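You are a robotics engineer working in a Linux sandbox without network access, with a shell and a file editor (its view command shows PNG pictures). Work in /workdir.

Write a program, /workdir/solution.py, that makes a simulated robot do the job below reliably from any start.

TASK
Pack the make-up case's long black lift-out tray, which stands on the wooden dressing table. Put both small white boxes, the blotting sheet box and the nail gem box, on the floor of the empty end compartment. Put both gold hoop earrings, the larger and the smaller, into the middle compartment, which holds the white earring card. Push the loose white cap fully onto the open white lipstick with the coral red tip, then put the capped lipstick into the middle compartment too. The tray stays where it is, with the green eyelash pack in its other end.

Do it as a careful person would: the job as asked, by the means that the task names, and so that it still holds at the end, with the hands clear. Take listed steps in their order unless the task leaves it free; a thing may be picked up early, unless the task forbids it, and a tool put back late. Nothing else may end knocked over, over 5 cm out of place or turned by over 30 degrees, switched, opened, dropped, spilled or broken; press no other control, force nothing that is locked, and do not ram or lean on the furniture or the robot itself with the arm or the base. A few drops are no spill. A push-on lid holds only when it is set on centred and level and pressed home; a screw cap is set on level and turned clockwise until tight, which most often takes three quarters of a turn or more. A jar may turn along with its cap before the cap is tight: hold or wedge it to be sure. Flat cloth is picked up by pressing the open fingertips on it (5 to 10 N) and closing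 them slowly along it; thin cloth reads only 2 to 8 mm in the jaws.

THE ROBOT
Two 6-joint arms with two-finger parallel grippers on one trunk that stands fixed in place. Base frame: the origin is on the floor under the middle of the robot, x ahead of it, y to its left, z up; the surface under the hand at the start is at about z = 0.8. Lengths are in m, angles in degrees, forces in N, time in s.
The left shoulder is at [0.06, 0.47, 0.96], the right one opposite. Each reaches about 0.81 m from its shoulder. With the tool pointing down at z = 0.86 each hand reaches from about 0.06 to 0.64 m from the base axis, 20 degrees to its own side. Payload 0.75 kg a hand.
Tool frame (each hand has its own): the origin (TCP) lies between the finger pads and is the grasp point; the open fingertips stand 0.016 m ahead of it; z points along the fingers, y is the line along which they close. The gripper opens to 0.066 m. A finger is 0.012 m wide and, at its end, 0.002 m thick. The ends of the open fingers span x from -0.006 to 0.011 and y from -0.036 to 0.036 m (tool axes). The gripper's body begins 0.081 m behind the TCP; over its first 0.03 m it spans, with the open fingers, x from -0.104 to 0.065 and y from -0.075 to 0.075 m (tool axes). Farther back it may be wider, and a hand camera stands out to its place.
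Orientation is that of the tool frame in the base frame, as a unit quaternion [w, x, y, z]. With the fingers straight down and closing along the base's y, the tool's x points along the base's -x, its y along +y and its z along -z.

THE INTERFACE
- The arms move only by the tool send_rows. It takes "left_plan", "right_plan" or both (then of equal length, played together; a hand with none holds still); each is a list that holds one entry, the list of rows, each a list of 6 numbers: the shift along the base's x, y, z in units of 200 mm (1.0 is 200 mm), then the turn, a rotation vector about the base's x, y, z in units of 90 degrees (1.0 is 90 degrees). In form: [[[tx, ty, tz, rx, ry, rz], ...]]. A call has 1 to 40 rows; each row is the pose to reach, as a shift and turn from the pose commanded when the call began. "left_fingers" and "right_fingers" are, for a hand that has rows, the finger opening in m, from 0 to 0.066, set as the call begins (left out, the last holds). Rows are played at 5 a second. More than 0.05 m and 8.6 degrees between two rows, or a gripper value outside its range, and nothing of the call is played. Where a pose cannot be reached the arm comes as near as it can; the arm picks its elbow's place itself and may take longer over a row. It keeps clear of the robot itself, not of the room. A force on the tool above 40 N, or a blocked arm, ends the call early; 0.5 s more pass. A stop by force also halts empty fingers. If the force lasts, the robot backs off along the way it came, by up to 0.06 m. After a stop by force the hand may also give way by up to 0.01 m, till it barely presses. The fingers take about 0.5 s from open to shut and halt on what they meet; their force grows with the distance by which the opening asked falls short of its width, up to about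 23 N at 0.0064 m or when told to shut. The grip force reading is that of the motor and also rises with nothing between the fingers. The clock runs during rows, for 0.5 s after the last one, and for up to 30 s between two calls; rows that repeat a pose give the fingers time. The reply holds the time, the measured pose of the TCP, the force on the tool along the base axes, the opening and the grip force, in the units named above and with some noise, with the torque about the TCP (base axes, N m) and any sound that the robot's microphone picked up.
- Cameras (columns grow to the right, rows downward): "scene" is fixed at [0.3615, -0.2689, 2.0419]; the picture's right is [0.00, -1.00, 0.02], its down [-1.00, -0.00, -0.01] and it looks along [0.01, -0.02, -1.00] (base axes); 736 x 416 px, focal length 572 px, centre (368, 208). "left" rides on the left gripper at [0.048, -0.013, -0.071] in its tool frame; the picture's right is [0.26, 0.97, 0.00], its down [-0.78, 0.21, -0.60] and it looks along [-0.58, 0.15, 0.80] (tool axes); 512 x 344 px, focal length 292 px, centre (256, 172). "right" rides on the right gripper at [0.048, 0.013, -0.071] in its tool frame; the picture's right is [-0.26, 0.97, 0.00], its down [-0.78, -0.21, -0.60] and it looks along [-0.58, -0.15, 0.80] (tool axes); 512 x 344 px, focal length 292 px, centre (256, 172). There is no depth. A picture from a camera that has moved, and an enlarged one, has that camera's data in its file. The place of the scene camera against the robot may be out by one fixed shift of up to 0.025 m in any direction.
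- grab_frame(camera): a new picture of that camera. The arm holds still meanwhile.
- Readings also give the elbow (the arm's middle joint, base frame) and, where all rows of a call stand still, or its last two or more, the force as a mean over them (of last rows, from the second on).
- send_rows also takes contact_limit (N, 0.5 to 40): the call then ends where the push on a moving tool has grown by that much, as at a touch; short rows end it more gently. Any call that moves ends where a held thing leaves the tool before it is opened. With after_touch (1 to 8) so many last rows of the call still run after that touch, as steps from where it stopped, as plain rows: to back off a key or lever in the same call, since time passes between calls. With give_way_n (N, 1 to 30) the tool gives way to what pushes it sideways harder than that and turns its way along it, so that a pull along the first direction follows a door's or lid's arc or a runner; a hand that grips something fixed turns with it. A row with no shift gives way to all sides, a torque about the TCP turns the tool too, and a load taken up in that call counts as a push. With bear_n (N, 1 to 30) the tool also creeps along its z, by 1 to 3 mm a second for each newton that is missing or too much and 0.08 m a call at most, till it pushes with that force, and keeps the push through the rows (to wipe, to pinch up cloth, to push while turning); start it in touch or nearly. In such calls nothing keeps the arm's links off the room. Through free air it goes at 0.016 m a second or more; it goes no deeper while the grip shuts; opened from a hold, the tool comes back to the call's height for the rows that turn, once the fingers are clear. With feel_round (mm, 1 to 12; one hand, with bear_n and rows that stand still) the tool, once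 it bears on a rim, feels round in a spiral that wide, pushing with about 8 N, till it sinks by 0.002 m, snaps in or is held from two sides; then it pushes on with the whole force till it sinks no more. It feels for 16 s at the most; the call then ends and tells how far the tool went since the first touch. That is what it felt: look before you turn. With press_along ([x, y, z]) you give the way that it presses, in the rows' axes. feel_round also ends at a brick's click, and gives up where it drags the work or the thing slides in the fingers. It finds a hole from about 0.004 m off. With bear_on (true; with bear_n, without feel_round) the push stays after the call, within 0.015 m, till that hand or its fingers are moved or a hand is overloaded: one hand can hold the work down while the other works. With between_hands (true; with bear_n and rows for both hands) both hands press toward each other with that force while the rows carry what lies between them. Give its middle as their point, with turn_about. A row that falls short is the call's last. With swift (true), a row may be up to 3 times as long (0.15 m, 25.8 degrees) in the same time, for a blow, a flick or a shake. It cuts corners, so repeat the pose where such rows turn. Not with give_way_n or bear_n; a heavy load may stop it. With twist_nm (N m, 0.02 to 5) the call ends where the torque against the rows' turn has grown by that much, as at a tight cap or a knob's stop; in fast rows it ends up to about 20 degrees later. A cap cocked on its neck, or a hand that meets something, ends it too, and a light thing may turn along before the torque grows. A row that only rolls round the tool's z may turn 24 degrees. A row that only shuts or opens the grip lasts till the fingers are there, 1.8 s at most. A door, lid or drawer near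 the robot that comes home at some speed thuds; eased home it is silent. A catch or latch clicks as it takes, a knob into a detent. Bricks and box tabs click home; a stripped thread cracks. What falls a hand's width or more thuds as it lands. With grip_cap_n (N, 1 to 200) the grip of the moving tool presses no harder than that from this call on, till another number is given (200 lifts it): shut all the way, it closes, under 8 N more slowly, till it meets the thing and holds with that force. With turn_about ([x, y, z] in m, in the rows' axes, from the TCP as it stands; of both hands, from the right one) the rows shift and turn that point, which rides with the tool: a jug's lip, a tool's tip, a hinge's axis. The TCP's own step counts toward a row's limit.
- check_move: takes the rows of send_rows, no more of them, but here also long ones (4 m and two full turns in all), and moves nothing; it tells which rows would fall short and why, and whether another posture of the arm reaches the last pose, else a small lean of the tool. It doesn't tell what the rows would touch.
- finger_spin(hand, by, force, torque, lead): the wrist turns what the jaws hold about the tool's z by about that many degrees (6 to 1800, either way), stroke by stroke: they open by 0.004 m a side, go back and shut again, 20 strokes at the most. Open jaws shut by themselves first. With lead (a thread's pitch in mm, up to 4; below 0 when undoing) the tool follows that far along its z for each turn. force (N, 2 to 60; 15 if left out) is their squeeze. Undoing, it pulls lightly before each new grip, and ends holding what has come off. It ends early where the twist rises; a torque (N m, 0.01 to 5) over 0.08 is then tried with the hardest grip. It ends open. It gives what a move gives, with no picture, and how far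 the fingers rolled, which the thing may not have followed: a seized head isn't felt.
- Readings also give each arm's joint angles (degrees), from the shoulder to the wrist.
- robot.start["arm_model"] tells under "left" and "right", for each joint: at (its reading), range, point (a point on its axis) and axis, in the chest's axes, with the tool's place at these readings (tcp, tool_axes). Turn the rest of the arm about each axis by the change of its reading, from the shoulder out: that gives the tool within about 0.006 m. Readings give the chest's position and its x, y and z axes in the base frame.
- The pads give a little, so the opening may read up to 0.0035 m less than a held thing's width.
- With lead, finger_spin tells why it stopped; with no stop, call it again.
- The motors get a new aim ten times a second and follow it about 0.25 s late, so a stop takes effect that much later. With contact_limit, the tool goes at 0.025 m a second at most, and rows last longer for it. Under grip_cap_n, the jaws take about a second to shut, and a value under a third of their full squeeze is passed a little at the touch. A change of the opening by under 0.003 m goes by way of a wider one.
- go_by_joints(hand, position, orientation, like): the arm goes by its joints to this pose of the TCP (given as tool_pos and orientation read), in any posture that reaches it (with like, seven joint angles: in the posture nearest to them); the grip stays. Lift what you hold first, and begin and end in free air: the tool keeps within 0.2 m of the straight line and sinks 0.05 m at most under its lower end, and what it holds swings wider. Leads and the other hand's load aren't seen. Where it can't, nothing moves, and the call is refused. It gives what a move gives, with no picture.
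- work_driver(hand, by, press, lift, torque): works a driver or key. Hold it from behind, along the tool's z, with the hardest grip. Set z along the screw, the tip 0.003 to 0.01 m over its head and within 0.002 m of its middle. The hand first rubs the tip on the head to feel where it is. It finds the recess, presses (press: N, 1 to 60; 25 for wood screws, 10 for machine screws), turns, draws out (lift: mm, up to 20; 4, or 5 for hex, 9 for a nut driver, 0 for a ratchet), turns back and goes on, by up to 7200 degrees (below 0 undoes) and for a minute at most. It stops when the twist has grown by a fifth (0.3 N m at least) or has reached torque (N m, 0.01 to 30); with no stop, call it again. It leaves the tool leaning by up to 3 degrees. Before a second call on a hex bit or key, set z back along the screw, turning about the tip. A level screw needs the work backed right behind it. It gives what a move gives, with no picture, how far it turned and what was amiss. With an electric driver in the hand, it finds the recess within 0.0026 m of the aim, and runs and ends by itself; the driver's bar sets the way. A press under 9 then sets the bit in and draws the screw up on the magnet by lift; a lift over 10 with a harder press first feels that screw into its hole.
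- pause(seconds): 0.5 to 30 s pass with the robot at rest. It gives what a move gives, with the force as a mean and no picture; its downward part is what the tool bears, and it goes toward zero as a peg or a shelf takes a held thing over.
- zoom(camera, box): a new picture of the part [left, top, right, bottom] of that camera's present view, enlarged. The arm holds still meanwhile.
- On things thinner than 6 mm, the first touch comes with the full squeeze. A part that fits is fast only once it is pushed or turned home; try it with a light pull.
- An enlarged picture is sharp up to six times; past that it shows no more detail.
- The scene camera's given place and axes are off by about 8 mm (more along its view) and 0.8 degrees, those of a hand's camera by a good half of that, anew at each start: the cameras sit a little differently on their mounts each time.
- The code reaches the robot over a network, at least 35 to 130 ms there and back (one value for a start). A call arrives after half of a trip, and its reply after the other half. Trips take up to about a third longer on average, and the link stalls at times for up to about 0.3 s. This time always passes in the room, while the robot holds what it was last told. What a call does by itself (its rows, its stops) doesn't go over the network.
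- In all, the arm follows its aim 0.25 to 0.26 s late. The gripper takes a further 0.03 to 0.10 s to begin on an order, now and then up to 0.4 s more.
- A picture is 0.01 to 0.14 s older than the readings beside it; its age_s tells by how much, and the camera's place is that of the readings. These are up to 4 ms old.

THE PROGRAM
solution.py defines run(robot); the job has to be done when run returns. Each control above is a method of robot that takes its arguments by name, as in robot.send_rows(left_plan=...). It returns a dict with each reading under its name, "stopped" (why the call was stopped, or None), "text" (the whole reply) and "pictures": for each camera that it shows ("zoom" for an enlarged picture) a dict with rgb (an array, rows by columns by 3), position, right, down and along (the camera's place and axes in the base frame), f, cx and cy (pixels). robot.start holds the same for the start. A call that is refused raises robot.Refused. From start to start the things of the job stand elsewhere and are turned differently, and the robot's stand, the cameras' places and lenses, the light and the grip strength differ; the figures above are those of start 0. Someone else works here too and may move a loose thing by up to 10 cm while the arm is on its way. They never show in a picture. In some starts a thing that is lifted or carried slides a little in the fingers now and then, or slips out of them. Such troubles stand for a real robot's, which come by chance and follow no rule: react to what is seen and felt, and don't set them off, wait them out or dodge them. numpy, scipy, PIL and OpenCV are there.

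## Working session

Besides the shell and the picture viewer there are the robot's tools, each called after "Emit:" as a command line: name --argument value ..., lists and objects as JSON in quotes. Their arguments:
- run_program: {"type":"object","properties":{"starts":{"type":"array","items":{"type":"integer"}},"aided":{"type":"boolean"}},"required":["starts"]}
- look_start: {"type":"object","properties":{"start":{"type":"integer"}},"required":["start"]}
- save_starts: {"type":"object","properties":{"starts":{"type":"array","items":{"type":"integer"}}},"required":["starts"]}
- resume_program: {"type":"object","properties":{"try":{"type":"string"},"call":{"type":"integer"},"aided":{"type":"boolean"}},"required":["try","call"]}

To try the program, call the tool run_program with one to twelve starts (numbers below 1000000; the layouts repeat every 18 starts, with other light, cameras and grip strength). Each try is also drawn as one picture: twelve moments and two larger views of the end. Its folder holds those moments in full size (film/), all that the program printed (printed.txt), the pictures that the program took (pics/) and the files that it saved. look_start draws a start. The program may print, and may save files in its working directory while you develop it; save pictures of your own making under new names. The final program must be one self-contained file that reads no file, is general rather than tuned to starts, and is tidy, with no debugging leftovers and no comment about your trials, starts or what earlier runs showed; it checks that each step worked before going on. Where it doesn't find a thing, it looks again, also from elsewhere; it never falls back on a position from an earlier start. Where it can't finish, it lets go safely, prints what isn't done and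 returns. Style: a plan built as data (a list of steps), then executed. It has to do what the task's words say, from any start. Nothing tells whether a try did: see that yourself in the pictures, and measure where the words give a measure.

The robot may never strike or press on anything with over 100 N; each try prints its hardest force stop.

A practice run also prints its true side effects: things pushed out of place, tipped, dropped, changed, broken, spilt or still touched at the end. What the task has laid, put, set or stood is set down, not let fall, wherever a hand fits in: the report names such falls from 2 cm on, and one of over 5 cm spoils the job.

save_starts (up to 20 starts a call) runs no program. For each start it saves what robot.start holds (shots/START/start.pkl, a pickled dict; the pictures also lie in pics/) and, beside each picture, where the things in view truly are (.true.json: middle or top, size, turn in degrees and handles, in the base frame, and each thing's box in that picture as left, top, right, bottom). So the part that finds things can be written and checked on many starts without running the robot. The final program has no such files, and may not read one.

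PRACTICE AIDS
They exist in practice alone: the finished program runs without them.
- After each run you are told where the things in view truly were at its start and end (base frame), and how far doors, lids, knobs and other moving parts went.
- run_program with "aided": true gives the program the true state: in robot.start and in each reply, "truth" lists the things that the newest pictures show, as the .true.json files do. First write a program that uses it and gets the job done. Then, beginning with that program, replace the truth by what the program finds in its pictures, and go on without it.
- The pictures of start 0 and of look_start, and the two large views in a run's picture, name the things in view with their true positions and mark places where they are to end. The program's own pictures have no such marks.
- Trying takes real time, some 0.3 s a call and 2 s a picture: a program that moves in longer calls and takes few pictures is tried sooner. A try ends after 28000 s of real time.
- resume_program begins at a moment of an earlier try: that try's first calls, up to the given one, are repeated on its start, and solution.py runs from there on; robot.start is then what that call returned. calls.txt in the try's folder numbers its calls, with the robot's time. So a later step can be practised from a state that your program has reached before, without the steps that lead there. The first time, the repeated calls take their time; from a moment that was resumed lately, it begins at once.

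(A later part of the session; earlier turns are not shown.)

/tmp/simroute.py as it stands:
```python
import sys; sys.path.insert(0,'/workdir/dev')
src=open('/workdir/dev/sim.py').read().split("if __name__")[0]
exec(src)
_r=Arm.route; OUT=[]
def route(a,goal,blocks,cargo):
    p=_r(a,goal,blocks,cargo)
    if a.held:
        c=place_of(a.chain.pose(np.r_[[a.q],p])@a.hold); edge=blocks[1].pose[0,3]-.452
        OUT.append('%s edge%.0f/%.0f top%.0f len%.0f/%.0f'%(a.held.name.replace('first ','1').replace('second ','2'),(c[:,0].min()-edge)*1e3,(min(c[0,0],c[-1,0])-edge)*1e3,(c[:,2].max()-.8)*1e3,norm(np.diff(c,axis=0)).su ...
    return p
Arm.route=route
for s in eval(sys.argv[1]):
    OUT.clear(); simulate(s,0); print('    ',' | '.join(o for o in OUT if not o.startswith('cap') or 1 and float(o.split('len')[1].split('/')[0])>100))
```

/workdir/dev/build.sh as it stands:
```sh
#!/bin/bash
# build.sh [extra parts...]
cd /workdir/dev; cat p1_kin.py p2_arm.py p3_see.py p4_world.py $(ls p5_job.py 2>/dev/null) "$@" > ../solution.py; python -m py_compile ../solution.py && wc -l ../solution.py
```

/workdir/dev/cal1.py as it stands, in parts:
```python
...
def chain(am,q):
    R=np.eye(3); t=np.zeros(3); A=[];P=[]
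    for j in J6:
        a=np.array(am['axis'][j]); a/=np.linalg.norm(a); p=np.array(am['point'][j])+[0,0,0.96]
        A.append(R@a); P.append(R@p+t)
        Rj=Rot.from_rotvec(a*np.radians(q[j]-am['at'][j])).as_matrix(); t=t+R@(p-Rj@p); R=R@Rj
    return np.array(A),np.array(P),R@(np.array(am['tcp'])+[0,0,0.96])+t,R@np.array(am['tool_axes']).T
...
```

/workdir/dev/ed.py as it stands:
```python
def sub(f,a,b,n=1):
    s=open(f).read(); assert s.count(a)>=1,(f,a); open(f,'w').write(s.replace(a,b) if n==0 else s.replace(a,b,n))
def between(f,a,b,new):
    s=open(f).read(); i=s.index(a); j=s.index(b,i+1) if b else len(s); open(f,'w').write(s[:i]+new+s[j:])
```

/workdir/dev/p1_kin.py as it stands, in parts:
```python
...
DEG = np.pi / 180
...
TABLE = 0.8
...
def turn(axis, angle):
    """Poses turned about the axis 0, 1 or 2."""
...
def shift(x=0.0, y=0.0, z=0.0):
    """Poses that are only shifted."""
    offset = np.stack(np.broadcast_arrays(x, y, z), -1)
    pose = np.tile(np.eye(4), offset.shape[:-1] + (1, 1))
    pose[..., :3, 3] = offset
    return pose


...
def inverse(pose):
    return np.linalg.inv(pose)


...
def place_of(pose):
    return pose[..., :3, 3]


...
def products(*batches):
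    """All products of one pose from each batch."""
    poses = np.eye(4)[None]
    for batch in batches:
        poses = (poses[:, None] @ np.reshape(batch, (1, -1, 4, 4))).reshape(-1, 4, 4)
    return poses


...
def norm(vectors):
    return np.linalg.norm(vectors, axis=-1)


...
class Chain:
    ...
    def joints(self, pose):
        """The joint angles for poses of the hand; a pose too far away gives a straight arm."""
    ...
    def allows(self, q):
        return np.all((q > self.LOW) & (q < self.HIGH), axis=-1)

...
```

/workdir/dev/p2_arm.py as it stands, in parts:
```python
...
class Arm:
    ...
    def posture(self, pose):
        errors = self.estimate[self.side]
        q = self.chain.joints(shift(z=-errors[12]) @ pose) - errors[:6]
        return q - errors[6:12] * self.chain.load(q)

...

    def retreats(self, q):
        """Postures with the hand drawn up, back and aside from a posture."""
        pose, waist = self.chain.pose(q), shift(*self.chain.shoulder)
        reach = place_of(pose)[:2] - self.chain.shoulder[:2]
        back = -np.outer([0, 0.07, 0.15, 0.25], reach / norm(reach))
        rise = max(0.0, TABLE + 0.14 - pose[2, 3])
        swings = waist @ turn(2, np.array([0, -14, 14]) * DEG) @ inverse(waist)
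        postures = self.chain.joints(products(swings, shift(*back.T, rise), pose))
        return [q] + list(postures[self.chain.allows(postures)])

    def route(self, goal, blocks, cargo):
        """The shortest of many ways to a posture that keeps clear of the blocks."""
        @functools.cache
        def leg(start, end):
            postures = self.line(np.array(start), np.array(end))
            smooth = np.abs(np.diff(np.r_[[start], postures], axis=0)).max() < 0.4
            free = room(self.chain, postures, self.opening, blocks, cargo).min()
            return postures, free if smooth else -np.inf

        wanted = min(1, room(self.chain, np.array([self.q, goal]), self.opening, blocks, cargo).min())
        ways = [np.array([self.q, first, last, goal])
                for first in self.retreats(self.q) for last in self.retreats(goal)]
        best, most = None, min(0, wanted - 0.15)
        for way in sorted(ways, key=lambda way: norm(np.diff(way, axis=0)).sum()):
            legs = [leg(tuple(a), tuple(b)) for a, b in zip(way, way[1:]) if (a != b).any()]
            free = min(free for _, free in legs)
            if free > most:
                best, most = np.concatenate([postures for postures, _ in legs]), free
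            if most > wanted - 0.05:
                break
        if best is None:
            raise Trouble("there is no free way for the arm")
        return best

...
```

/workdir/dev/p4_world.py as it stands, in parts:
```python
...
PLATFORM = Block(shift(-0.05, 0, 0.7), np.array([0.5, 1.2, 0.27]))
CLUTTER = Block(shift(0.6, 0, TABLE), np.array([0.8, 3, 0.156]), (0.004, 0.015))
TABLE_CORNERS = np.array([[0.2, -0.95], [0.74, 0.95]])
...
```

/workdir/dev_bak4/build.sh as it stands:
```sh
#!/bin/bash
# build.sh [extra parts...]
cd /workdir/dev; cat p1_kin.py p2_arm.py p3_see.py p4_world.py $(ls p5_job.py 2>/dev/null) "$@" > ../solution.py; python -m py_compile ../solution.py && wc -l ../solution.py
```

```bash
cd /workdir/dev; cat > /tmp/e2.py <<'E'
import sys; sys.path.insert(0,'/workdir/dev')
from ed import *
sub('p4_world.py','np.array([0.8, 3, 0.156]), (0.004, 0.015))','np.array([0.8, 3, 0.156]), (0.004, 0.01))')
between('p2_arm.py','    def retreats(self','    def route(self','''    def retreats(self, q):
        """Postures with the hand drawn up, back and aside from a posture."""
        pose, waist = self.chain.pose(q), shift(*self.chain.shoulder)
        reach = place_of(pose)[:2] - self.chain.shoulder[:2]
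        back = -np.r_[np.outer([0, 0.07, 0.15, 0.25], reach / norm(reach)), [[0.05, 0], [0.1, 0]]]
        rise = max(0.01, TABLE + 0.11 - self.pose(q)[2, 3])
        swings = waist @ turn(2, np.array([0, -14, 14]) * DEG) @ inverse(waist)
        postures = self.chain.joints(products(swings, shift(*back.T, rise), pose))
        return [q] + list(postures[self.chain.allows(postures)])

''')
sub('p2_arm.py','''        """The shortest of many ways to a posture that keeps clear of the blocks."""
''','''        """The best of many ways to a posture that keeps clear of the blocks.

        A load is kept over the table: if possible, no nearer to its edge than at either end.
        """
        def cost(way):
            ahead = self.chain.pose(way)[:, 0, 3]
            overhang = ahead[[0, -1]].min() - ahead.min() if self.held else 0
            return norm(np.diff(way, axis=0)).sum() + 30 * overhang

''')
sub('p2_arm.py','sorted(ways, key=lambda way: norm(np.diff(way, axis=0)).sum())','sorted(ways, key=cost)')
E
python /tmp/e2.py
(timeout 560 python /tmp/simroute.py 'range(0,9)' > /tmp/a.txt 2>&1 &  timeout 560 python /tmp/simroute.py 'range(9,18)' > /tmp/b.txt 2>&1; wait); cut -c1-330 /tmp/a.txt /tmp/b.txt | sed 's/ready.*//; s/[12]box edge\([0-9]*\)\/\1 top98 len\([0-9]*\)\/\2 | //g'
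```

```text
0 0 OK t=227 cpu 10 
     1hoop edge39/39 top113 len459/323 | 2hoop edge41/41 top114 len391/353 | lipstick edge104/104 top98 len326/326
1 0 OK t=236 cpu 11 
     1hoop edge137/137 top114 len313/258 | 2hoop edge138/141 top114 len577/399 | lipstick edge74/74 top98 len320/320
2 0 OK t=246 cpu 12 
     2box edge102/102 top108 len196/186 | 1hoop edge68/116 top113 len350/196 | 2hoop edge82/110 top114 len662/382 | cap edge50/50 top105 len227/199 | lipstick edge47/47 top108 len411/347
3 0 OK t=282 cpu 12 
     1hoop edge67/67 top114 len366/300 | 2hoop edge73/73 top112 len526/460 | cap edge50/50 top97 len122/122 | lipstick edge137/137 top95 len34/34 | lipstick edge123/123 top98 len343/343
4 0 OK t=236 cpu 12 
     1hoop edge167/167 top112 len397/236 | 2hoop edge98/164 top114 len563/388 | lipstick edge24/24 top98 len213/213
5 0 OK t=225 cpu 12 
     1hoop edge145/154 top112 len206/180 | 2hoop edge113/154 top114 len461/410 | lipstick edge65/65 top98 len298/298
6 0 OK t=294 cpu 12 
     1hoop edge80/80 top113 len363/267 | 2hoop edge86/86 top114 len640/456 | cap edge50/50 top97 len141/141 | lipstick edge87/137 top108 len262/189
7 0 OK t=228 cpu 7 
     1hoop edge37/37 top114 len304/285 | 2hoop edge37/37 top112 len477/437 | lipstick edge99/99 top98 len244/244
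8 0 OK t=230 cpu 9 
     1hoop edge130/130 top112 len322/247 | 2hoop edge80/130 top114 len404/343 | cap edge50/50 top97 len160/160 | lipstick edge92/92 top98 len435/425
9 0 OK t=289 cpu 10 
     1hoop edge74/74 top114 len349/286 | 2hoop edge67/74 top114 len420/339 | cap edge50/50 top97 len173/173 | lipstick edge128/128 top98 len335/335
10 0 OK t=244 cpu 10 
     1hoop edge128/128 top113 len283/243 | 2hoop edge92/120 top114 len585/336 | cap edge50/50 top107 len171/167 | lipstick edge57/57 top98 len250/249
11 0 OK t=235 cpu 8 
     2box edge121/121 top108 len171/169 | 1hoop edge136/136 top113 len382/255 | 2hoop edge141/141 top114 len319/275 | cap edge50/50 top97 len119/119 | lipstick edge73/73 top98 len312/312
12 0 OK t=252 cpu 11 
     2box edge86/86 top108 len201/199 | 1hoop edge122/122 top113 len227/203 | 2hoop edge70/120 top115 len601/352 | cap edge45/45 top110 len120/120 | lipstick edge45/45 top98 len310/310
13 0 OK t=242 cpu 10 
     1hoop edge101/101 top103 len153/153 | 2hoop edge94/101 top114 len641/450 | cap edge50/50 top97 len121/121 | lipstick edge39/39 top98 len423/423
14 0 OK t=235 cpu 10 
     1hoop edge125/125 top113 len232/205 | 2hoop edge125/125 top114 len282/278 | cap edge50/50 top97 len125/125 | lipstick edge63/63 top98 len225/225
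15 0 OK t=236 cpu 11 
     1hoop edge120/120 top112 len234/229 | 2hoop edge125/125 top114 len585/452 | lipstick edge57/57 top98 len441/441
16 0 OK t=290 cpu 10 
     1hoop edge29/29 top114 len359/334 | 2hoop edge29/29 top114 len263/257 | cap edge50/50 top97 len134/134 | lipstick edge91/91 top98 len150/150
17 0 OK t=248 cpu 9 
     1hoop edge136/136 top112 len288/237 | 2hoop edge113/160 top114 len531/387 | lipstick edge76/76 top98 len305/305
```

```bash
cd /workdir/dev; ./build.sh hook.py hook2.py
```

```text
1917 ../solution.py
```

Emit:
run_program --starts '[22,34,39,42,44,45,47,48,49,50]' --aided true

```text
start 22: the program ran to its end; ended at 472 s after 315 calls; force stops 0; side effects: none; picture: runs/028_start22/film.png
truly, at the start (base frame, m): blotting sheet box middle [0.255, 0.349, 0.811], turned 119.0 degrees; lift-out tray card compartment top [0.345, 0.058, 0.803], turned -82.0 degrees; nail gem box middle [0.341, 0.223, 0.811], turned 12.0 degrees; hoop earring middle [0.466, -0.424, 0.802], turned 179.0 degrees; lift-out tray jewellery compartment top [0.362, -0.06, 0.803], turned -82.0 degrees; hoop earring middle [0.579, 0.069, 0.802], turned -163.0 degrees; lipstick middle [0.231, -0.251, 0.833], turned 147.0 degrees; make-up case left latch middle [0.532, -0.134, 1.267], turned to -0.0 degrees (shut 0.0, open 120.0); false eyelash pack middle [0.379, -0.178, 0.812], turned -80.0 degrees; lipstick cap middle [0.27, -0.3, 0.823], turned -90.0 degrees; lift-out tray middle [0.362, -0.06, 0.826], turned -82.0 degrees; earring card middle [0.39, -0.056, 0.803], turned -68.0 degrees; make-up case upper plain-side tray middle [0.672, -0.193, 1.045], slid to 0.0 (shut 0.0, open 0.115); make-up case plain lid middle [0.672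, -0.229, 1.139], turned to -0.0 degrees (shut 0.0, open 92.0); bronzer compact lid middle [0.54, 0.2, 0.813], turned to -0.0 degrees (shut 0.0, open 120.0); bronzer compact middle [0.54, 0.2, 0.804], turned -90.0 degrees
truly, at the end (base frame, m): blotting sheet box middle [0.324, 0.056, 0.814], turned 98.0 degrees; lift-out tray card compartment top [0.343, 0.058, 0.803], turned -82.0 degrees; nail gem box middle [0.387, 0.063, 0.814], turned -82.0 degrees; hoop earring middle [0.385, -0.042, 0.808], turned -112.0 degrees; lift-out tray jewellery compartment top [0.361, -0.06, 0.803], turned -82.0 degrees; hoop earring middle [0.387, -0.061, 0.805], turned -156.0 degrees; lipstick middle [0.326, -0.09, 0.836], turned 173.0 degrees; lipstick cap middle [0.326, -0.09, 0.853], turned -78.0 degrees; false eyelash pack middle [0.379, -0.178, 0.812], turned -79.0 degrees; lift-out tray middle [0.361, -0.06, 0.826], turned -82.0 degrees; earring card middle [0.389, -0.056, 0.803], turned -68.0 degrees
truly, parts that move: make-up case left latch turns from 0 (shut) to 120 (open) degrees: -0 at the start, -0 to -0 on the way, -0 at the end; make-up case upper plain-side tray slides from 0 (shut) to 115 (open) mm: 0 at the start, 0 to 0 on the way, 0 at the end; make-up case plain lid turns from 0 (shut) to 92 (open) degrees: -0 at the start, -0 to -0 on the way, -0 at the end; bronzer compact lid turns from 0 (shut) to 120 (open) degrees: -0 at the start, -0 to -0 on the way, -0 at the end; make-up case handle lid turns from 0 (shut) to 92 (open) degrees: -0 at the start, -0 to -0 on the way, -0 at the end; straightener arm turns from 0 (shut) to 7 (open) degrees: -0 at the start, -0 to -0 on the way, -0 at the end
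While trying to put the second box into the end compartment: the hand can't bring the second box to its place.
The tray is packed.

start 34: the program ran to its end; ended at 522 s after 356 calls; force stops 0; side effects: hoop was dropped, not set down; hoop earring was let fall 9 cm into its place; picture: runs/028_start34/film.png
truly, at the start (base frame, m): blotting sheet box middle [0.347, 0.307, 0.811], turned -38.0 degrees; lift-out tray card compartment top [0.275, -0.186, 0.803], turned 91.0 degrees; nail gem box middle [0.36, 0.175, 0.811], turned -76.0 degrees; hoop earring middle [0.345, -0.318, 0.802], turned -78.0 degrees; lift-out tray jewellery compartment top [0.273, -0.067, 0.803], turned 91.0 degrees; hoop earring middle [0.452, 0.209, 0.802], turned 162.0 degrees; lipstick middle [0.401, -0.244, 0.833], turned 24.0 degrees; false eyelash pack middle [0.271, 0.052, 0.812], turned 93.0 degrees; lipstick cap middle [0.27, -0.3, 0.823], turned -90.0 degrees; make-up case left latch middle [0.532, -0.134, 1.267], turned to -0.0 degrees (shut 0.0, open 120.0); lift-out tray middle [0.273, -0.067, 0.826], turned 91.0 degrees; earring card middle [0.245, -0.068, 0.803], turned 105.0 degrees; make-up case plain lid middle [0.672, -0.229, 1.139], turned to -0.0 degrees (shut 0.0, open 92.0); make-up case handle lid middle [0.672, -0.032, 1.14], turned to -0.0 degrees (shut 0.0, open 92.0); bronzer compact lid middle [0.54, 0.2, 0.813], turned to -0.0 degrees (shut 0.0, open 120.0); bronzer compact middle [0.54, 0.2, 0.804], turned -90.0 degrees
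truly, at the end (base frame, m): blotting sheet box middle [0.317, -0.184, 0.814], turned -89.0 degrees; lift-out tray card compartment top [0.274, -0.186, 0.803], turned 91.0 degrees; nail gem box middle [0.254, -0.185, 0.814], turned -89.0 degrees; hoop earring middle [0.249, -0.053, 0.805], turned -14.0 degrees; lift-out tray jewellery compartment top [0.272, -0.067, 0.803], turned 91.0 degrees; hoop earring middle [0.251, -0.077, 0.808], turned 166.0 degrees; lipstick middle [0.31, -0.091, 0.836], turned -95.0 degrees; lipstick cap middle [0.31, -0.091, 0.853], turned -91.0 degrees; earring card middle [0.244, -0.066, 0.803], turned 105.0 degrees; lift-out tray middle [0.272, -0.067, 0.826], turned 91.0 degrees; false eyelash pack middle [0.27, 0.052, 0.812], turned 93.0 degrees
truly, parts that move: make-up case left latch turns from 0 (shut) to 120 (open) degrees: -0 at the start, -0 to -0 on the way, -0 at the end; make-up case plain lid turns from 0 (shut) to 92 (open) degrees: -0 at the start, -0 to -0 on the way, -0 at the end; make-up case handle lid turns from 0 (shut) to 92 (open) degrees: -0 at the start, -0 to -0 on the way, -0 at the end; bronzer compact lid turns from 0 (shut) to 120 (open) degrees: -0 at the start, -0 to -0 on the way, -0 at the end; make-up case handle turns from 0 (shut) to 88 (open) degrees: 0 at the start, 0 to 0 on the way, 0 at the end
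While trying to put the second hoop into the middle compartment: stopped in row 10 (left hand): the held thing left the tool; the commanded pose is now the measured one.
The tray is packed.

start 39: the program ran to its end; ended at 494 s after 323 calls; force stops 0; side effects: none; picture: runs/028_start39/film.png
truly, at the start (base frame, m): blotting sheet box middle [0.307, 0.357, 0.811], turned 18.0 degrees; lift-out tray card compartment top [0.331, -0.017, 0.803], turned 74.0 degrees; nail gem box middle [0.445, 0.397, 0.811], turned 150.0 degrees; hoop earring middle [0.633, -0.241, 0.802], turned 17.0 degrees; lift-out tray jewellery compartment top [0.363, 0.098, 0.803], turned 74.0 degrees; hoop earring middle [0.582, 0.266, 0.802], turned -95.0 degrees; lipstick middle [0.407, -0.278, 0.833], turned -69.0 degrees; lipstick cap middle [0.32, -0.15, 0.823], turned -90.0 degrees; lift-out tray middle [0.363, 0.098, 0.826], turned 74.0 degrees; false eyelash pack middle [0.395, 0.213, 0.812], turned 76.0 degrees; earring card middle [0.336, 0.105, 0.803], turned 88.0 degrees; make-up case left latch middle [0.582, 0.016, 1.267], turned to -0.0 degrees (shut 0.0, open 120.0); make-up case handle lid middle [0.722, 0.118, 1.14], turned to -0.0 degrees (shut 0.0, open 92.0); bronzer compact lid middle [0.59, 0.35, 0.813], turned to -0.0 degrees (shut 0.0, open 120.0); bronzer compact middle [0.59, 0.35, 0.804], turned -90.0 degrees
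truly, at the end (base frame, m): blotting sheet box middle [0.371, -0.026, 0.814], turned -106.0 degrees; lift-out tray card compartment top [0.328, -0.016, 0.803], turned 74.0 degrees; nail gem box middle [0.308, -0.012, 0.814], turned 74.0 degrees; hoop earring middle [0.339, 0.108, 0.808], turned 74.0 degrees; lift-out tray jewellery compartment top [0.361, 0.098, 0.803], turned 74.0 degrees; hoop earring middle [0.335, 0.096, 0.805], turned -143.0 degrees; lipstick middle [0.391, 0.064, 0.836], turned -68.0 degrees; earring card middle [0.334, 0.106, 0.803], turned 88.0 degrees; lift-out tray middle [0.361, 0.098, 0.826], turned 74.0 degrees; lipstick cap middle [0.391, 0.064, 0.853], turned -100.0 degrees; false eyelash pack middle [0.393, 0.212, 0.812], turned 76.0 degrees
truly, parts that move: make-up case left latch turns from 0 (shut) to 120 (open) degrees: -0 at the start, -0 to -0 on the way, -0 at the end; make-up case handle lid turns from 0 (shut) to 92 (open) degrees: -0 at the start, -0 to -0 on the way, -0 at the end; bronzer compact lid turns from 0 (shut) to 120 (open) degrees: -0 at the start, -0 to -0 on the way, -0 at the end; make-up case upper plain-side tray slides from 0 (shut) to 115 (open) mm: 0 at the start, 0 to 0 on the way, 0 at the end; make-up case plain lid turns from 0 (shut) to 92 (open) degrees: -0 at the start, -0 to -0 on the way, -0 at the end
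While trying to put the capped lipstick into the middle compartment: the hand can't bring the lipstick to its place.
The tray is packed.

start 42: the program ran to its end; ended at 462 s after 310 calls; force stops 0; side effects: none; picture: runs/028_start42/film.png
truly, at the start (base frame, m): blotting sheet box middle [0.32, 0.193, 0.811], turned -85.0 degrees; lift-out tray card compartment top [0.297, -0.165, 0.803], turned 76.0 degrees; nail gem box middle [0.389, 0.304, 0.811], turned 1.0 degrees; hoop earring middle [0.572, -0.403, 0.802], turned -89.0 degrees; lift-out tray jewellery compartment top [0.326, -0.05, 0.803], turned 76.0 degrees; hoop earring middle [0.525, 0.088, 0.802], turned 171.0 degrees; lipstick middle [0.408, -0.293, 0.833], turned 37.0 degrees; false eyelash pack middle [0.355, 0.065, 0.812], turned 78.0 degrees; lift-out tray middle [0.326, -0.05, 0.826], turned 76.0 degrees; earring card middle [0.299, -0.043, 0.803], turned 90.0 degrees; make-up case left latch middle [0.532, -0.134, 1.267], turned to -0.0 degrees (shut 0.0, open 120.0); lipstick cap middle [0.27, -0.3, 0.823], turned -90.0 degrees; bronzer compact lid middle [0.54, 0.2, 0.813], turned to -0.0 degrees (shut 0.0, open 120.0); bronzer compact middle [0.54, 0.2, 0.804], turned -90.0 degrees; make-up case plain lid middle [0.672, -0.229, 1.139], turned to -0.0 degrees (shut 0.0, open 92.0); make-up case handle lid middle [0.672, -0.032, 1.14], turned to -0.0 degrees (shut 0.0, open 92.0)
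truly, at the end (base frame, m): blotting sheet box middle [0.336, -0.182, 0.814], turned -104.0 degrees; lift-out tray card compartment top [0.296, -0.165, 0.803], turned 76.0 degrees; nail gem box middle [0.276, -0.161, 0.814], turned 76.0 degrees; hoop earring middle [0.307, -0.031, 0.808], turned -27.0 degrees; lift-out tray jewellery compartment top [0.325, -0.05, 0.803], turned 76.0 degrees; hoop earring middle [0.3, -0.055, 0.805], turned 122.0 degrees; lipstick middle [0.357, -0.081, 0.836], turned -126.0 degrees; lipstick cap middle [0.357, -0.081, 0.853], turned -41.0 degrees; earring card middle [0.298, -0.043, 0.803], turned 90.0 degrees; lift-out tray middle [0.325, -0.05, 0.826], turned 76.0 degrees; false eyelash pack middle [0.354, 0.065, 0.812], turned 77.0 degrees
truly, parts that move: make-up case left latch turns from 0 (shut) to 120 (open) degrees: -0 at the start, -0 to -0 on the way, -0 at the end; bronzer compact lid turns from 0 (shut) to 120 (open) degrees: -0 at the start, -0 to -0 on the way, -0 at the end; make-up case plain lid turns from 0 (shut) to 92 (open) degrees: -0 at the start, -0 to -0 on the way, -0 at the end; make-up case handle lid turns from 0 (shut) to 92 (open) degrees: -0 at the start, -0 to -0 on the way, -0 at the end; make-up case handle turns from 0 (shut) to 88 (open) degrees: 0 at the start, 0 to 0 on the way, 0 at the end
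The tray is packed.

start 44: the program ran to its end; ended at 449 s after 307 calls; force stops 0; side effects: none; picture: runs/028_start44/film.png
truly, at the start (base frame, m): blotting sheet box middle [0.335, 0.186, 0.811], turned 16.0 degrees; lift-out tray card compartment top [0.4, 0.019, 0.803], turned -90.0 degrees; nail gem box middle [0.486, 0.197, 0.811], turned -88.0 degrees; hoop earring middle [0.4, -0.454, 0.802], turned -104.0 degrees; lift-out tray jewellery compartment top [0.4, -0.1, 0.803], turned -90.0 degrees; hoop earring middle [0.579, 0.058, 0.802], turned -17.0 degrees; lipstick middle [0.467, -0.469, 0.833], turned -149.0 degrees; lift-out tray middle [0.4, -0.1, 0.826], turned -90.0 degrees; earring card middle [0.428, -0.1, 0.803], turned -76.0 degrees; lipstick cap middle [0.32, -0.35, 0.823], turned -90.0 degrees; bronzer compact lid middle [0.59, 0.15, 0.813], turned to -0.0 degrees (shut 0.0, open 120.0); false eyelash pack middle [0.4, -0.219, 0.812], turned -88.0 degrees; bronzer compact middle [0.59, 0.15, 0.804], turned -90.0 degrees; make-up case left latch middle [0.582, -0.184, 1.267], turned to -0.0 degrees (shut 0.0, open 120.0); make-up case plain lid middle [0.722, -0.279, 1.139], turned to -0.0 degrees (shut 0.0, open 92.0); make-up case handle lid middle [0.722, -0.082, 1.14], turned to -0.0 degrees (shut 0.0, open 92.0)
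truly, at the end (base frame, m): blotting sheet box middle [0.441, 0.017, 0.814], turned -89.0 degrees; lift-out tray card compartment top [0.398, 0.02, 0.803], turned -90.0 degrees; nail gem box middle [0.377, 0.019, 0.814], turned -89.0 degrees; hoop earring middle [0.423, -0.114, 0.808], turned -45.0 degrees; lift-out tray jewellery compartment top [0.399, -0.099, 0.803], turned -90.0 degrees; hoop earring middle [0.399, -0.11, 0.805], turned -45.0 degrees; lipstick middle [0.362, -0.08, 0.836], turned -90.0 degrees; lipstick cap middle [0.362, -0.08, 0.853], turned -62.0 degrees; false eyelash pack middle [0.399, -0.218, 0.812], turned -88.0 degrees; lift-out tray middle [0.399, -0.099, 0.826], turned -90.0 degrees; earring card middle [0.426, -0.099, 0.803], turned -75.0 degrees
truly, parts that move: bronzer compact lid turns from 0 (shut) to 120 (open) degrees: -0 at the start, -0 to -0 on the way, -0 at the end; make-up case left latch turns from 0 (shut) to 120 (open) degrees: -0 at the start, -0 to -0 on the way, -0 at the end; make-up case plain lid turns from 0 (shut) to 92 (open) degrees: -0 at the start, -0 to -0 on the way, -0 at the end; make-up case handle lid turns from 0 (shut) to 92 (open) degrees: -0 at the start, -0 to -0 on the way, -0 at the end
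The tray is packed.

start 45: the program ran to its end; ended at 463 s after 320 calls; force stops 0; side effects: none; picture: runs/028_start45/film.png
truly, at the start (base frame, m): blotting sheet box middle [0.321, 0.243, 0.811], turned 178.0 degrees; lift-out tray card compartment top [0.317, -0.161, 0.803], turned 89.0 degrees; nail gem box middle [0.342, 0.356, 0.811], turned 153.0 degrees; hoop earring middle [0.439, -0.336, 0.802], turned 64.0 degrees; lift-out tray jewellery compartment top [0.318, -0.042, 0.803], turned 89.0 degrees; hoop earring middle [0.435, 0.195, 0.802], turned -106.0 degrees; lipstick middle [0.348, -0.366, 0.833], turned 14.0 degrees; lipstick cap middle [0.27, -0.25, 0.823], turned -90.0 degrees; false eyelash pack middle [0.319, 0.077, 0.812], turned 91.0 degrees; lift-out tray middle [0.318, -0.042, 0.826], turned 89.0 degrees; earring card middle [0.29, -0.042, 0.803], turned 103.0 degrees; make-up case left latch middle [0.532, -0.084, 1.267], turned to -0.0 degrees (shut 0.0, open 120.0); make-up case plain lid middle [0.672, -0.179, 1.139], turned to -0.0 degrees (shut 0.0, open 92.0); make-up case upper handle-side tray middle [0.672, -0.018, 1.045], slid to 0.0 (shut 0.0, open 0.115); make-up case handle lid middle [0.672, 0.018, 1.14], turned to -0.0 degrees (shut 0.0, open 92.0); make-up case middle [0.672, -0.082, 0.965], turned 0.0 degrees
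truly, at the end (base frame, m): blotting sheet box middle [0.293, -0.16, 0.814], turned -92.0 degrees; lift-out tray card compartment top [0.313, -0.162, 0.803], turned 89.0 degrees; nail gem box middle [0.357, -0.162, 0.814], turned 89.0 degrees; hoop earring middle [0.293, -0.029, 0.805], turned 105.0 degrees; lift-out tray jewellery compartment top [0.315, -0.043, 0.803], turned 89.0 degrees; hoop earring middle [0.292, -0.052, 0.808], turned -76.0 degrees; lipstick middle [0.354, -0.067, 0.836], turned 43.0 degrees; earring card middle [0.288, -0.042, 0.803], turned 103.0 degrees; lipstick cap middle [0.354, -0.067, 0.853], turned -121.0 degrees; false eyelash pack middle [0.318, 0.077, 0.812], turned 91.0 degrees; lift-out tray middle [0.315, -0.043, 0.826], turned 89.0 degrees
truly, parts that move: make-up case left latch turns from 0 (shut) to 120 (open) degrees: -0 at the start, -0 to -0 on the way, -0 at the end; make-up case plain lid turns from 0 (shut) to 92 (open) degrees: -0 at the start, -0 to -0 on the way, -0 at the end; make-up case upper handle-side tray slides from 0 (shut) to 115 (open) mm: 0 at the start, 0 to 0 on the way, 0 at the end; make-up case handle lid turns from 0 (shut) to 92 (open) degrees: -0 at the start, -0 to -0 on the way, -0 at the end; bronzer compact lid turns from 0 (shut) to 120 (open) degrees: -0 at the start, -0 to -0 on the way, -0 at the end; straightener arm turns from 0 (shut) to 7 (open) degrees: -0 at the start, -0 to -0 on the way, -0 at the end
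The tray is packed.

start 47: the program ran to its end; ended at 445 s after 282 calls; force stops 0; side effects: none; picture: runs/028_start47/film.png
truly, at the start (base frame, m): blotting sheet box middle [0.448, 0.368, 0.811], turned -52.0 degrees; lift-out tray card compartment top [0.409, 0.082, 0.803], turned -102.0 degrees; nail gem box middle [0.458, 0.241, 0.811], turned 177.0 degrees; hoop earring middle [0.489, -0.292, 0.802], turned -10.0 degrees; lift-out tray jewellery compartment top [0.385, -0.035, 0.803], turned -102.0 degrees; hoop earring middle [0.591, 0.123, 0.802], turned -165.0 degrees; lipstick middle [0.387, -0.388, 0.833], turned -147.0 degrees; lift-out tray middle [0.385, -0.035, 0.826], turned -102.0 degrees; lipstick cap middle [0.32, -0.25, 0.823], turned -90.0 degrees; earring card middle [0.412, -0.041, 0.803], turned -88.0 degrees; false eyelash pack middle [0.361, -0.152, 0.812], turned -100.0 degrees; make-up case left latch middle [0.582, -0.084, 1.267], turned to -0.0 degrees (shut 0.0, open 120.0); bronzer compact lid middle [0.59, 0.25, 0.813], turned to -0.0 degrees (shut 0.0, open 120.0); bronzer compact middle [0.59, 0.25, 0.804], turned -90.0 degrees; make-up case handle lid middle [0.722, 0.018, 1.14], turned to -0.0 degrees (shut 0.0, open 92.0); brow gel cap middle [0.68, 0.241, 0.808], turned 90.0 degrees
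truly, at the end (base frame, m): blotting sheet box middle [0.451, 0.073, 0.814], turned -101.0 degrees; lift-out tray card compartment top [0.408, 0.082, 0.803], turned -101.0 degrees; nail gem box middle [0.389, 0.085, 0.814], turned 79.0 degrees; hoop earring middle [0.406, -0.055, 0.805], turned -43.0 degrees; lift-out tray jewellery compartment top [0.385, -0.035, 0.803], turned -101.0 degrees; hoop earring middle [0.413, -0.031, 0.808], turned -132.0 degrees; lipstick middle [0.341, -0.052, 0.836], turned -114.0 degrees; lipstick cap middle [0.341, -0.052, 0.853], turned -86.0 degrees; false eyelash pack middle [0.361, -0.151, 0.812], turned -99.0 degrees; lift-out tray middle [0.385, -0.035, 0.826], turned -101.0 degrees; earring card middle [0.412, -0.041, 0.803], turned -87.0 degrees
truly, parts that move: make-up case left latch turns from 0 (shut) to 120 (open) degrees: -0 at the start, -0 to -0 on the way, -0 at the end; bronzer compact lid turns from 0 (shut) to 120 (open) degrees: -0 at the start, -0 to -0 on the way, -0 at the end; make-up case handle lid turns from 0 (shut) to 92 (open) degrees: -0 at the start, -0 to -0 on the way, -0 at the end; make-up case plain lid turns from 0 (shut) to 92 (open) degrees: -0 at the start, -0 to -0 on the way, -0 at the end; straightener arm turns from 0 (shut) to 7 (open) degrees: -0 at the start, -0 to -0 on the way, -0 at the end
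While trying to put the second hoop into the middle compartment: the second hoop isn't seen where it was.
The tray is packed.

start 48: the program ran to its end; ended at 402 s after 256 calls; force stops 0; side effects: none; picture: runs/028_start48/film.png
truly, at the start (base frame, m): blotting sheet box middle [0.372, 0.252, 0.811], turned -60.0 degrees; lift-out tray card compartment top [0.375, 0.031, 0.803], turned -94.0 degrees; nail gem box middle [0.479, 0.189, 0.811], turned 33.0 degrees; hoop earring middle [0.645, -0.345, 0.802], turned -28.0 degrees; lift-out tray jewellery compartment top [0.367, -0.088, 0.803], turned -94.0 degrees; hoop earring middle [0.527, 0.074, 0.802], turned -61.0 degrees; lipstick middle [0.315, -0.385, 0.833], turned -59.0 degrees; lipstick cap middle [0.32, -0.3, 0.823], turned -90.0 degrees; false eyelash pack middle [0.359, -0.207, 0.812], turned -92.0 degrees; lift-out tray middle [0.367, -0.088, 0.826], turned -94.0 degrees; earring card middle [0.395, -0.09, 0.803], turned -80.0 degrees; make-up case left latch middle [0.582, -0.134, 1.267], turned to -0.0 degrees (shut 0.0, open 120.0); bronzer compact lid middle [0.59, 0.2, 0.813], turned to -0.0 degrees (shut 0.0, open 120.0); bronzer compact middle [0.59, 0.2, 0.804], turned -90.0 degrees; make-up case upper handle-side tray middle [0.722, -0.068, 1.045], slid to 0.0 (shut 0.0, open 0.115); make-up case handle lid middle [0.722, -0.032, 1.14], turned to -0.0 degrees (shut 0.0, open 92.0)
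truly, at the end (base frame, m): blotting sheet box middle [0.416, 0.027, 0.814], turned -93.0 degrees; lift-out tray card compartment top [0.373, 0.031, 0.803], turned -93.0 degrees; nail gem box middle [0.352, 0.033, 0.814], turned -93.0 degrees; hoop earring middle [0.386, -0.078, 0.808], turned -48.0 degrees; lift-out tray jewellery compartment top [0.366, -0.088, 0.803], turned -93.0 degrees; hoop earring middle [0.367, -0.072, 0.805], turned -50.0 degrees; lipstick middle [0.326, -0.11, 0.836], turned -31.0 degrees; lipstick cap middle [0.326, -0.11, 0.853], turned -107.0 degrees; false eyelash pack middle [0.359, -0.206, 0.812], turned -91.0 degrees; lift-out tray middle [0.366, -0.088, 0.826], turned -93.0 degrees; earring card middle [0.394, -0.089, 0.803], turned -80.0 degrees
truly, parts that move: make-up case left latch turns from 0 (shut) to 120 (open) degrees: -0 at the start, -0 to -0 on the way, -0 at the end; bronzer compact lid turns from 0 (shut) to 120 (open) degrees: -0 at the start, -0 to -0 on the way, -0 at the end; make-up case upper handle-side tray slides from 0 (shut) to 115 (open) mm: 0 at the start, 0 to 0 on the way, 0 at the end; make-up case handle lid turns from 0 (shut) to 92 (open) degrees: -0 at the start, -0 to -0 on the way, -0 at the end; make-up case plain lid turns from 0 (shut) to 92 (open) degrees: -0 at the start, -0 to -0 on the way, -0 at the end
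The tray is packed.

start 49: the program ran to its end; ended at 385 s after 256 calls; force stops 0; side effects: none; picture: runs/028_start49/film.png
truly, at the start (base frame, m): blotting sheet box middle [0.319, 0.188, 0.811], turned -11.0 degrees; lift-out tray card compartment top [0.35, 0.039, 0.803], turned -91.0 degrees; nail gem box middle [0.427, 0.18, 0.811], turned -178.0 degrees; hoop earring middle [0.614, -0.471, 0.802], turned -24.0 degrees; lift-out tray jewellery compartment top [0.347, -0.08, 0.803], turned -91.0 degrees; hoop earring middle [0.498, 0.017, 0.802], turned -12.0 degrees; lipstick middle [0.35, -0.501, 0.833], turned 130.0 degrees; lift-out tray middle [0.347, -0.08, 0.826], turned -91.0 degrees; earring card middle [0.375, -0.081, 0.803], turned -77.0 degrees; false eyelash pack middle [0.344, -0.199, 0.812], turned -89.0 degrees; make-up case left latch middle [0.582, -0.184, 1.267], turned to -0.0 degrees (shut 0.0, open 120.0); lipstick cap middle [0.32, -0.35, 0.823], turned -90.0 degrees; bronzer compact lid middle [0.59, 0.15, 0.813], turned to -0.0 degrees (shut 0.0, open 120.0); bronzer compact middle [0.59, 0.15, 0.804], turned -90.0 degrees
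truly, at the end (base frame, m): blotting sheet box middle [0.328, 0.04, 0.814], turned -91.0 degrees; lift-out tray card compartment top [0.348, 0.04, 0.803], turned -91.0 degrees; nail gem box middle [0.391, 0.04, 0.814], turned 89.0 degrees; hoop earring middle [0.371, -0.094, 0.808], turned 17.0 degrees; lift-out tray jewellery compartment top [0.346, -0.079, 0.803], turned -91.0 degrees; hoop earring middle [0.371, -0.069, 0.805], turned 13.0 degrees; lipstick middle [0.308, -0.104, 0.836], turned -173.0 degrees; lipstick cap middle [0.308, -0.104, 0.853], turned -63.0 degrees; false eyelash pack middle [0.344, -0.198, 0.812], turned -89.0 degrees; lift-out tray middle [0.346, -0.079, 0.826], turned -91.0 degrees; earring card middle [0.374, -0.08, 0.803], turned -77.0 degrees
truly, parts that move: make-up case left latch turns from 0 (shut) to 120 (open) degrees: -0 at the start, -0 to -0 on the way, -0 at the end; bronzer compact lid turns from 0 (shut) to 120 (open) degrees: -0 at the start, -0 to -0 on the way, -0 at the end; make-up case upper handle-side tray slides from 0 (shut) to 115 (open) mm: 0 at the start, 0 to 0 on the way, 0 at the end; make-up case handle lid turns from 0 (shut) to 92 (open) degrees: -0 at the start, -0 to -0 on the way, -0 at the end; make-up case plain lid turns from 0 (shut) to 92 (open) degrees: -0 at the start, -0 to -0 on the way, -0 at the end
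The tray is packed.

start 50: the program ran to its end; ended at 573 s after 344 calls; force stops 0; side effects: none; picture: runs/028_start50/film.png
truly, at the start (base frame, m): blotting sheet box middle [0.343, 0.249, 0.811], turned 16.0 degrees; lift-out tray card compartment top [0.372, 0.075, 0.803], turned -90.0 degrees; nail gem box middle [0.478, 0.302, 0.811], turned -141.0 degrees; hoop earring middle [0.48, -0.321, 0.802], turned -104.0 degrees; lift-out tray jewellery compartment top [0.371, -0.044, 0.803], turned -90.0 degrees; hoop earring middle [0.527, 0.125, 0.802], turned 92.0 degrees; lipstick middle [0.473, -0.265, 0.833], turned -73.0 degrees; false eyelash pack middle [0.37, -0.163, 0.812], turned -88.0 degrees; lipstick cap middle [0.32, -0.25, 0.823], turned -90.0 degrees; lift-out tray middle [0.371, -0.044, 0.826], turned -90.0 degrees; earring card middle [0.399, -0.044, 0.803], turned -76.0 degrees; make-up case left latch middle [0.582, -0.084, 1.267], turned to -0.0 degrees (shut 0.0, open 120.0); make-up case upper plain-side tray middle [0.722, -0.143, 1.045], slid to 0.0 (shut 0.0, open 0.115); make-up case plain lid middle [0.722, -0.179, 1.139], turned to -0.0 degrees (shut 0.0, open 92.0); make-up case middle [0.722, -0.082, 0.965], turned 0.0 degrees; make-up case handle lid middle [0.722, 0.018, 1.14], turned to -0.0 degrees (shut 0.0, open 92.0)
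truly, at the end (base frame, m): blotting sheet box middle [0.413, 0.075, 0.814], turned -90.0 degrees; lift-out tray card compartment top [0.369, 0.076, 0.803], turned -90.0 degrees; nail gem box middle [0.349, 0.083, 0.814], turned 90.0 degrees; hoop earring middle [0.395, -0.024, 0.808], turned -134.0 degrees; lift-out tray jewellery compartment top [0.369, -0.043, 0.803], turned -90.0 degrees; hoop earring middle [0.392, -0.045, 0.805], turned -105.0 degrees; lipstick middle [0.333, -0.038, 0.836], turned -163.0 degrees; lipstick cap middle [0.333, -0.038, 0.853], turned -78.0 degrees; false eyelash pack middle [0.37, -0.163, 0.812], turned -88.0 degrees; lift-out tray middle [0.369, -0.043, 0.826], turned -90.0 degrees; earring card middle [0.398, -0.044, 0.803], turned -76.0 degrees
truly, parts that move: make-up case left latch turns from 0 (shut) to 120 (open) degrees: -0 at the start, -0 to -0 on the way, -0 at the end; make-up case upper plain-side tray slides from 0 (shut) to 115 (open) mm: 0 at the start, 0 to 0 on the way, 0 at the end; make-up case plain lid turns from 0 (shut) to 92 (open) degrees: -0 at the start, -0 to -0 on the way, -0 at the end; make-up case handle lid turns from 0 (shut) to 92 (open) degrees: -0 at the start, -0 to -0 on the way, -0 at the end; bronzer compact lid turns from 0 (shut) to 120 (open) degrees: -0 at the start, -0 to -0 on the way, -0 at the end
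While trying to put the first hoop into the middle compartment: the first hoop isn't seen where it was.
While trying to put the first hoop into the middle compartment: stopped in row 14 (left hand): the held thing left the tool; the commanded pose is now the measured one.
While trying to put the first hoop into the middle compartment: stopped in row 8 (left hand): the held thing left the tool; the commanded pose is now the measured one.
The tray is packed.
```

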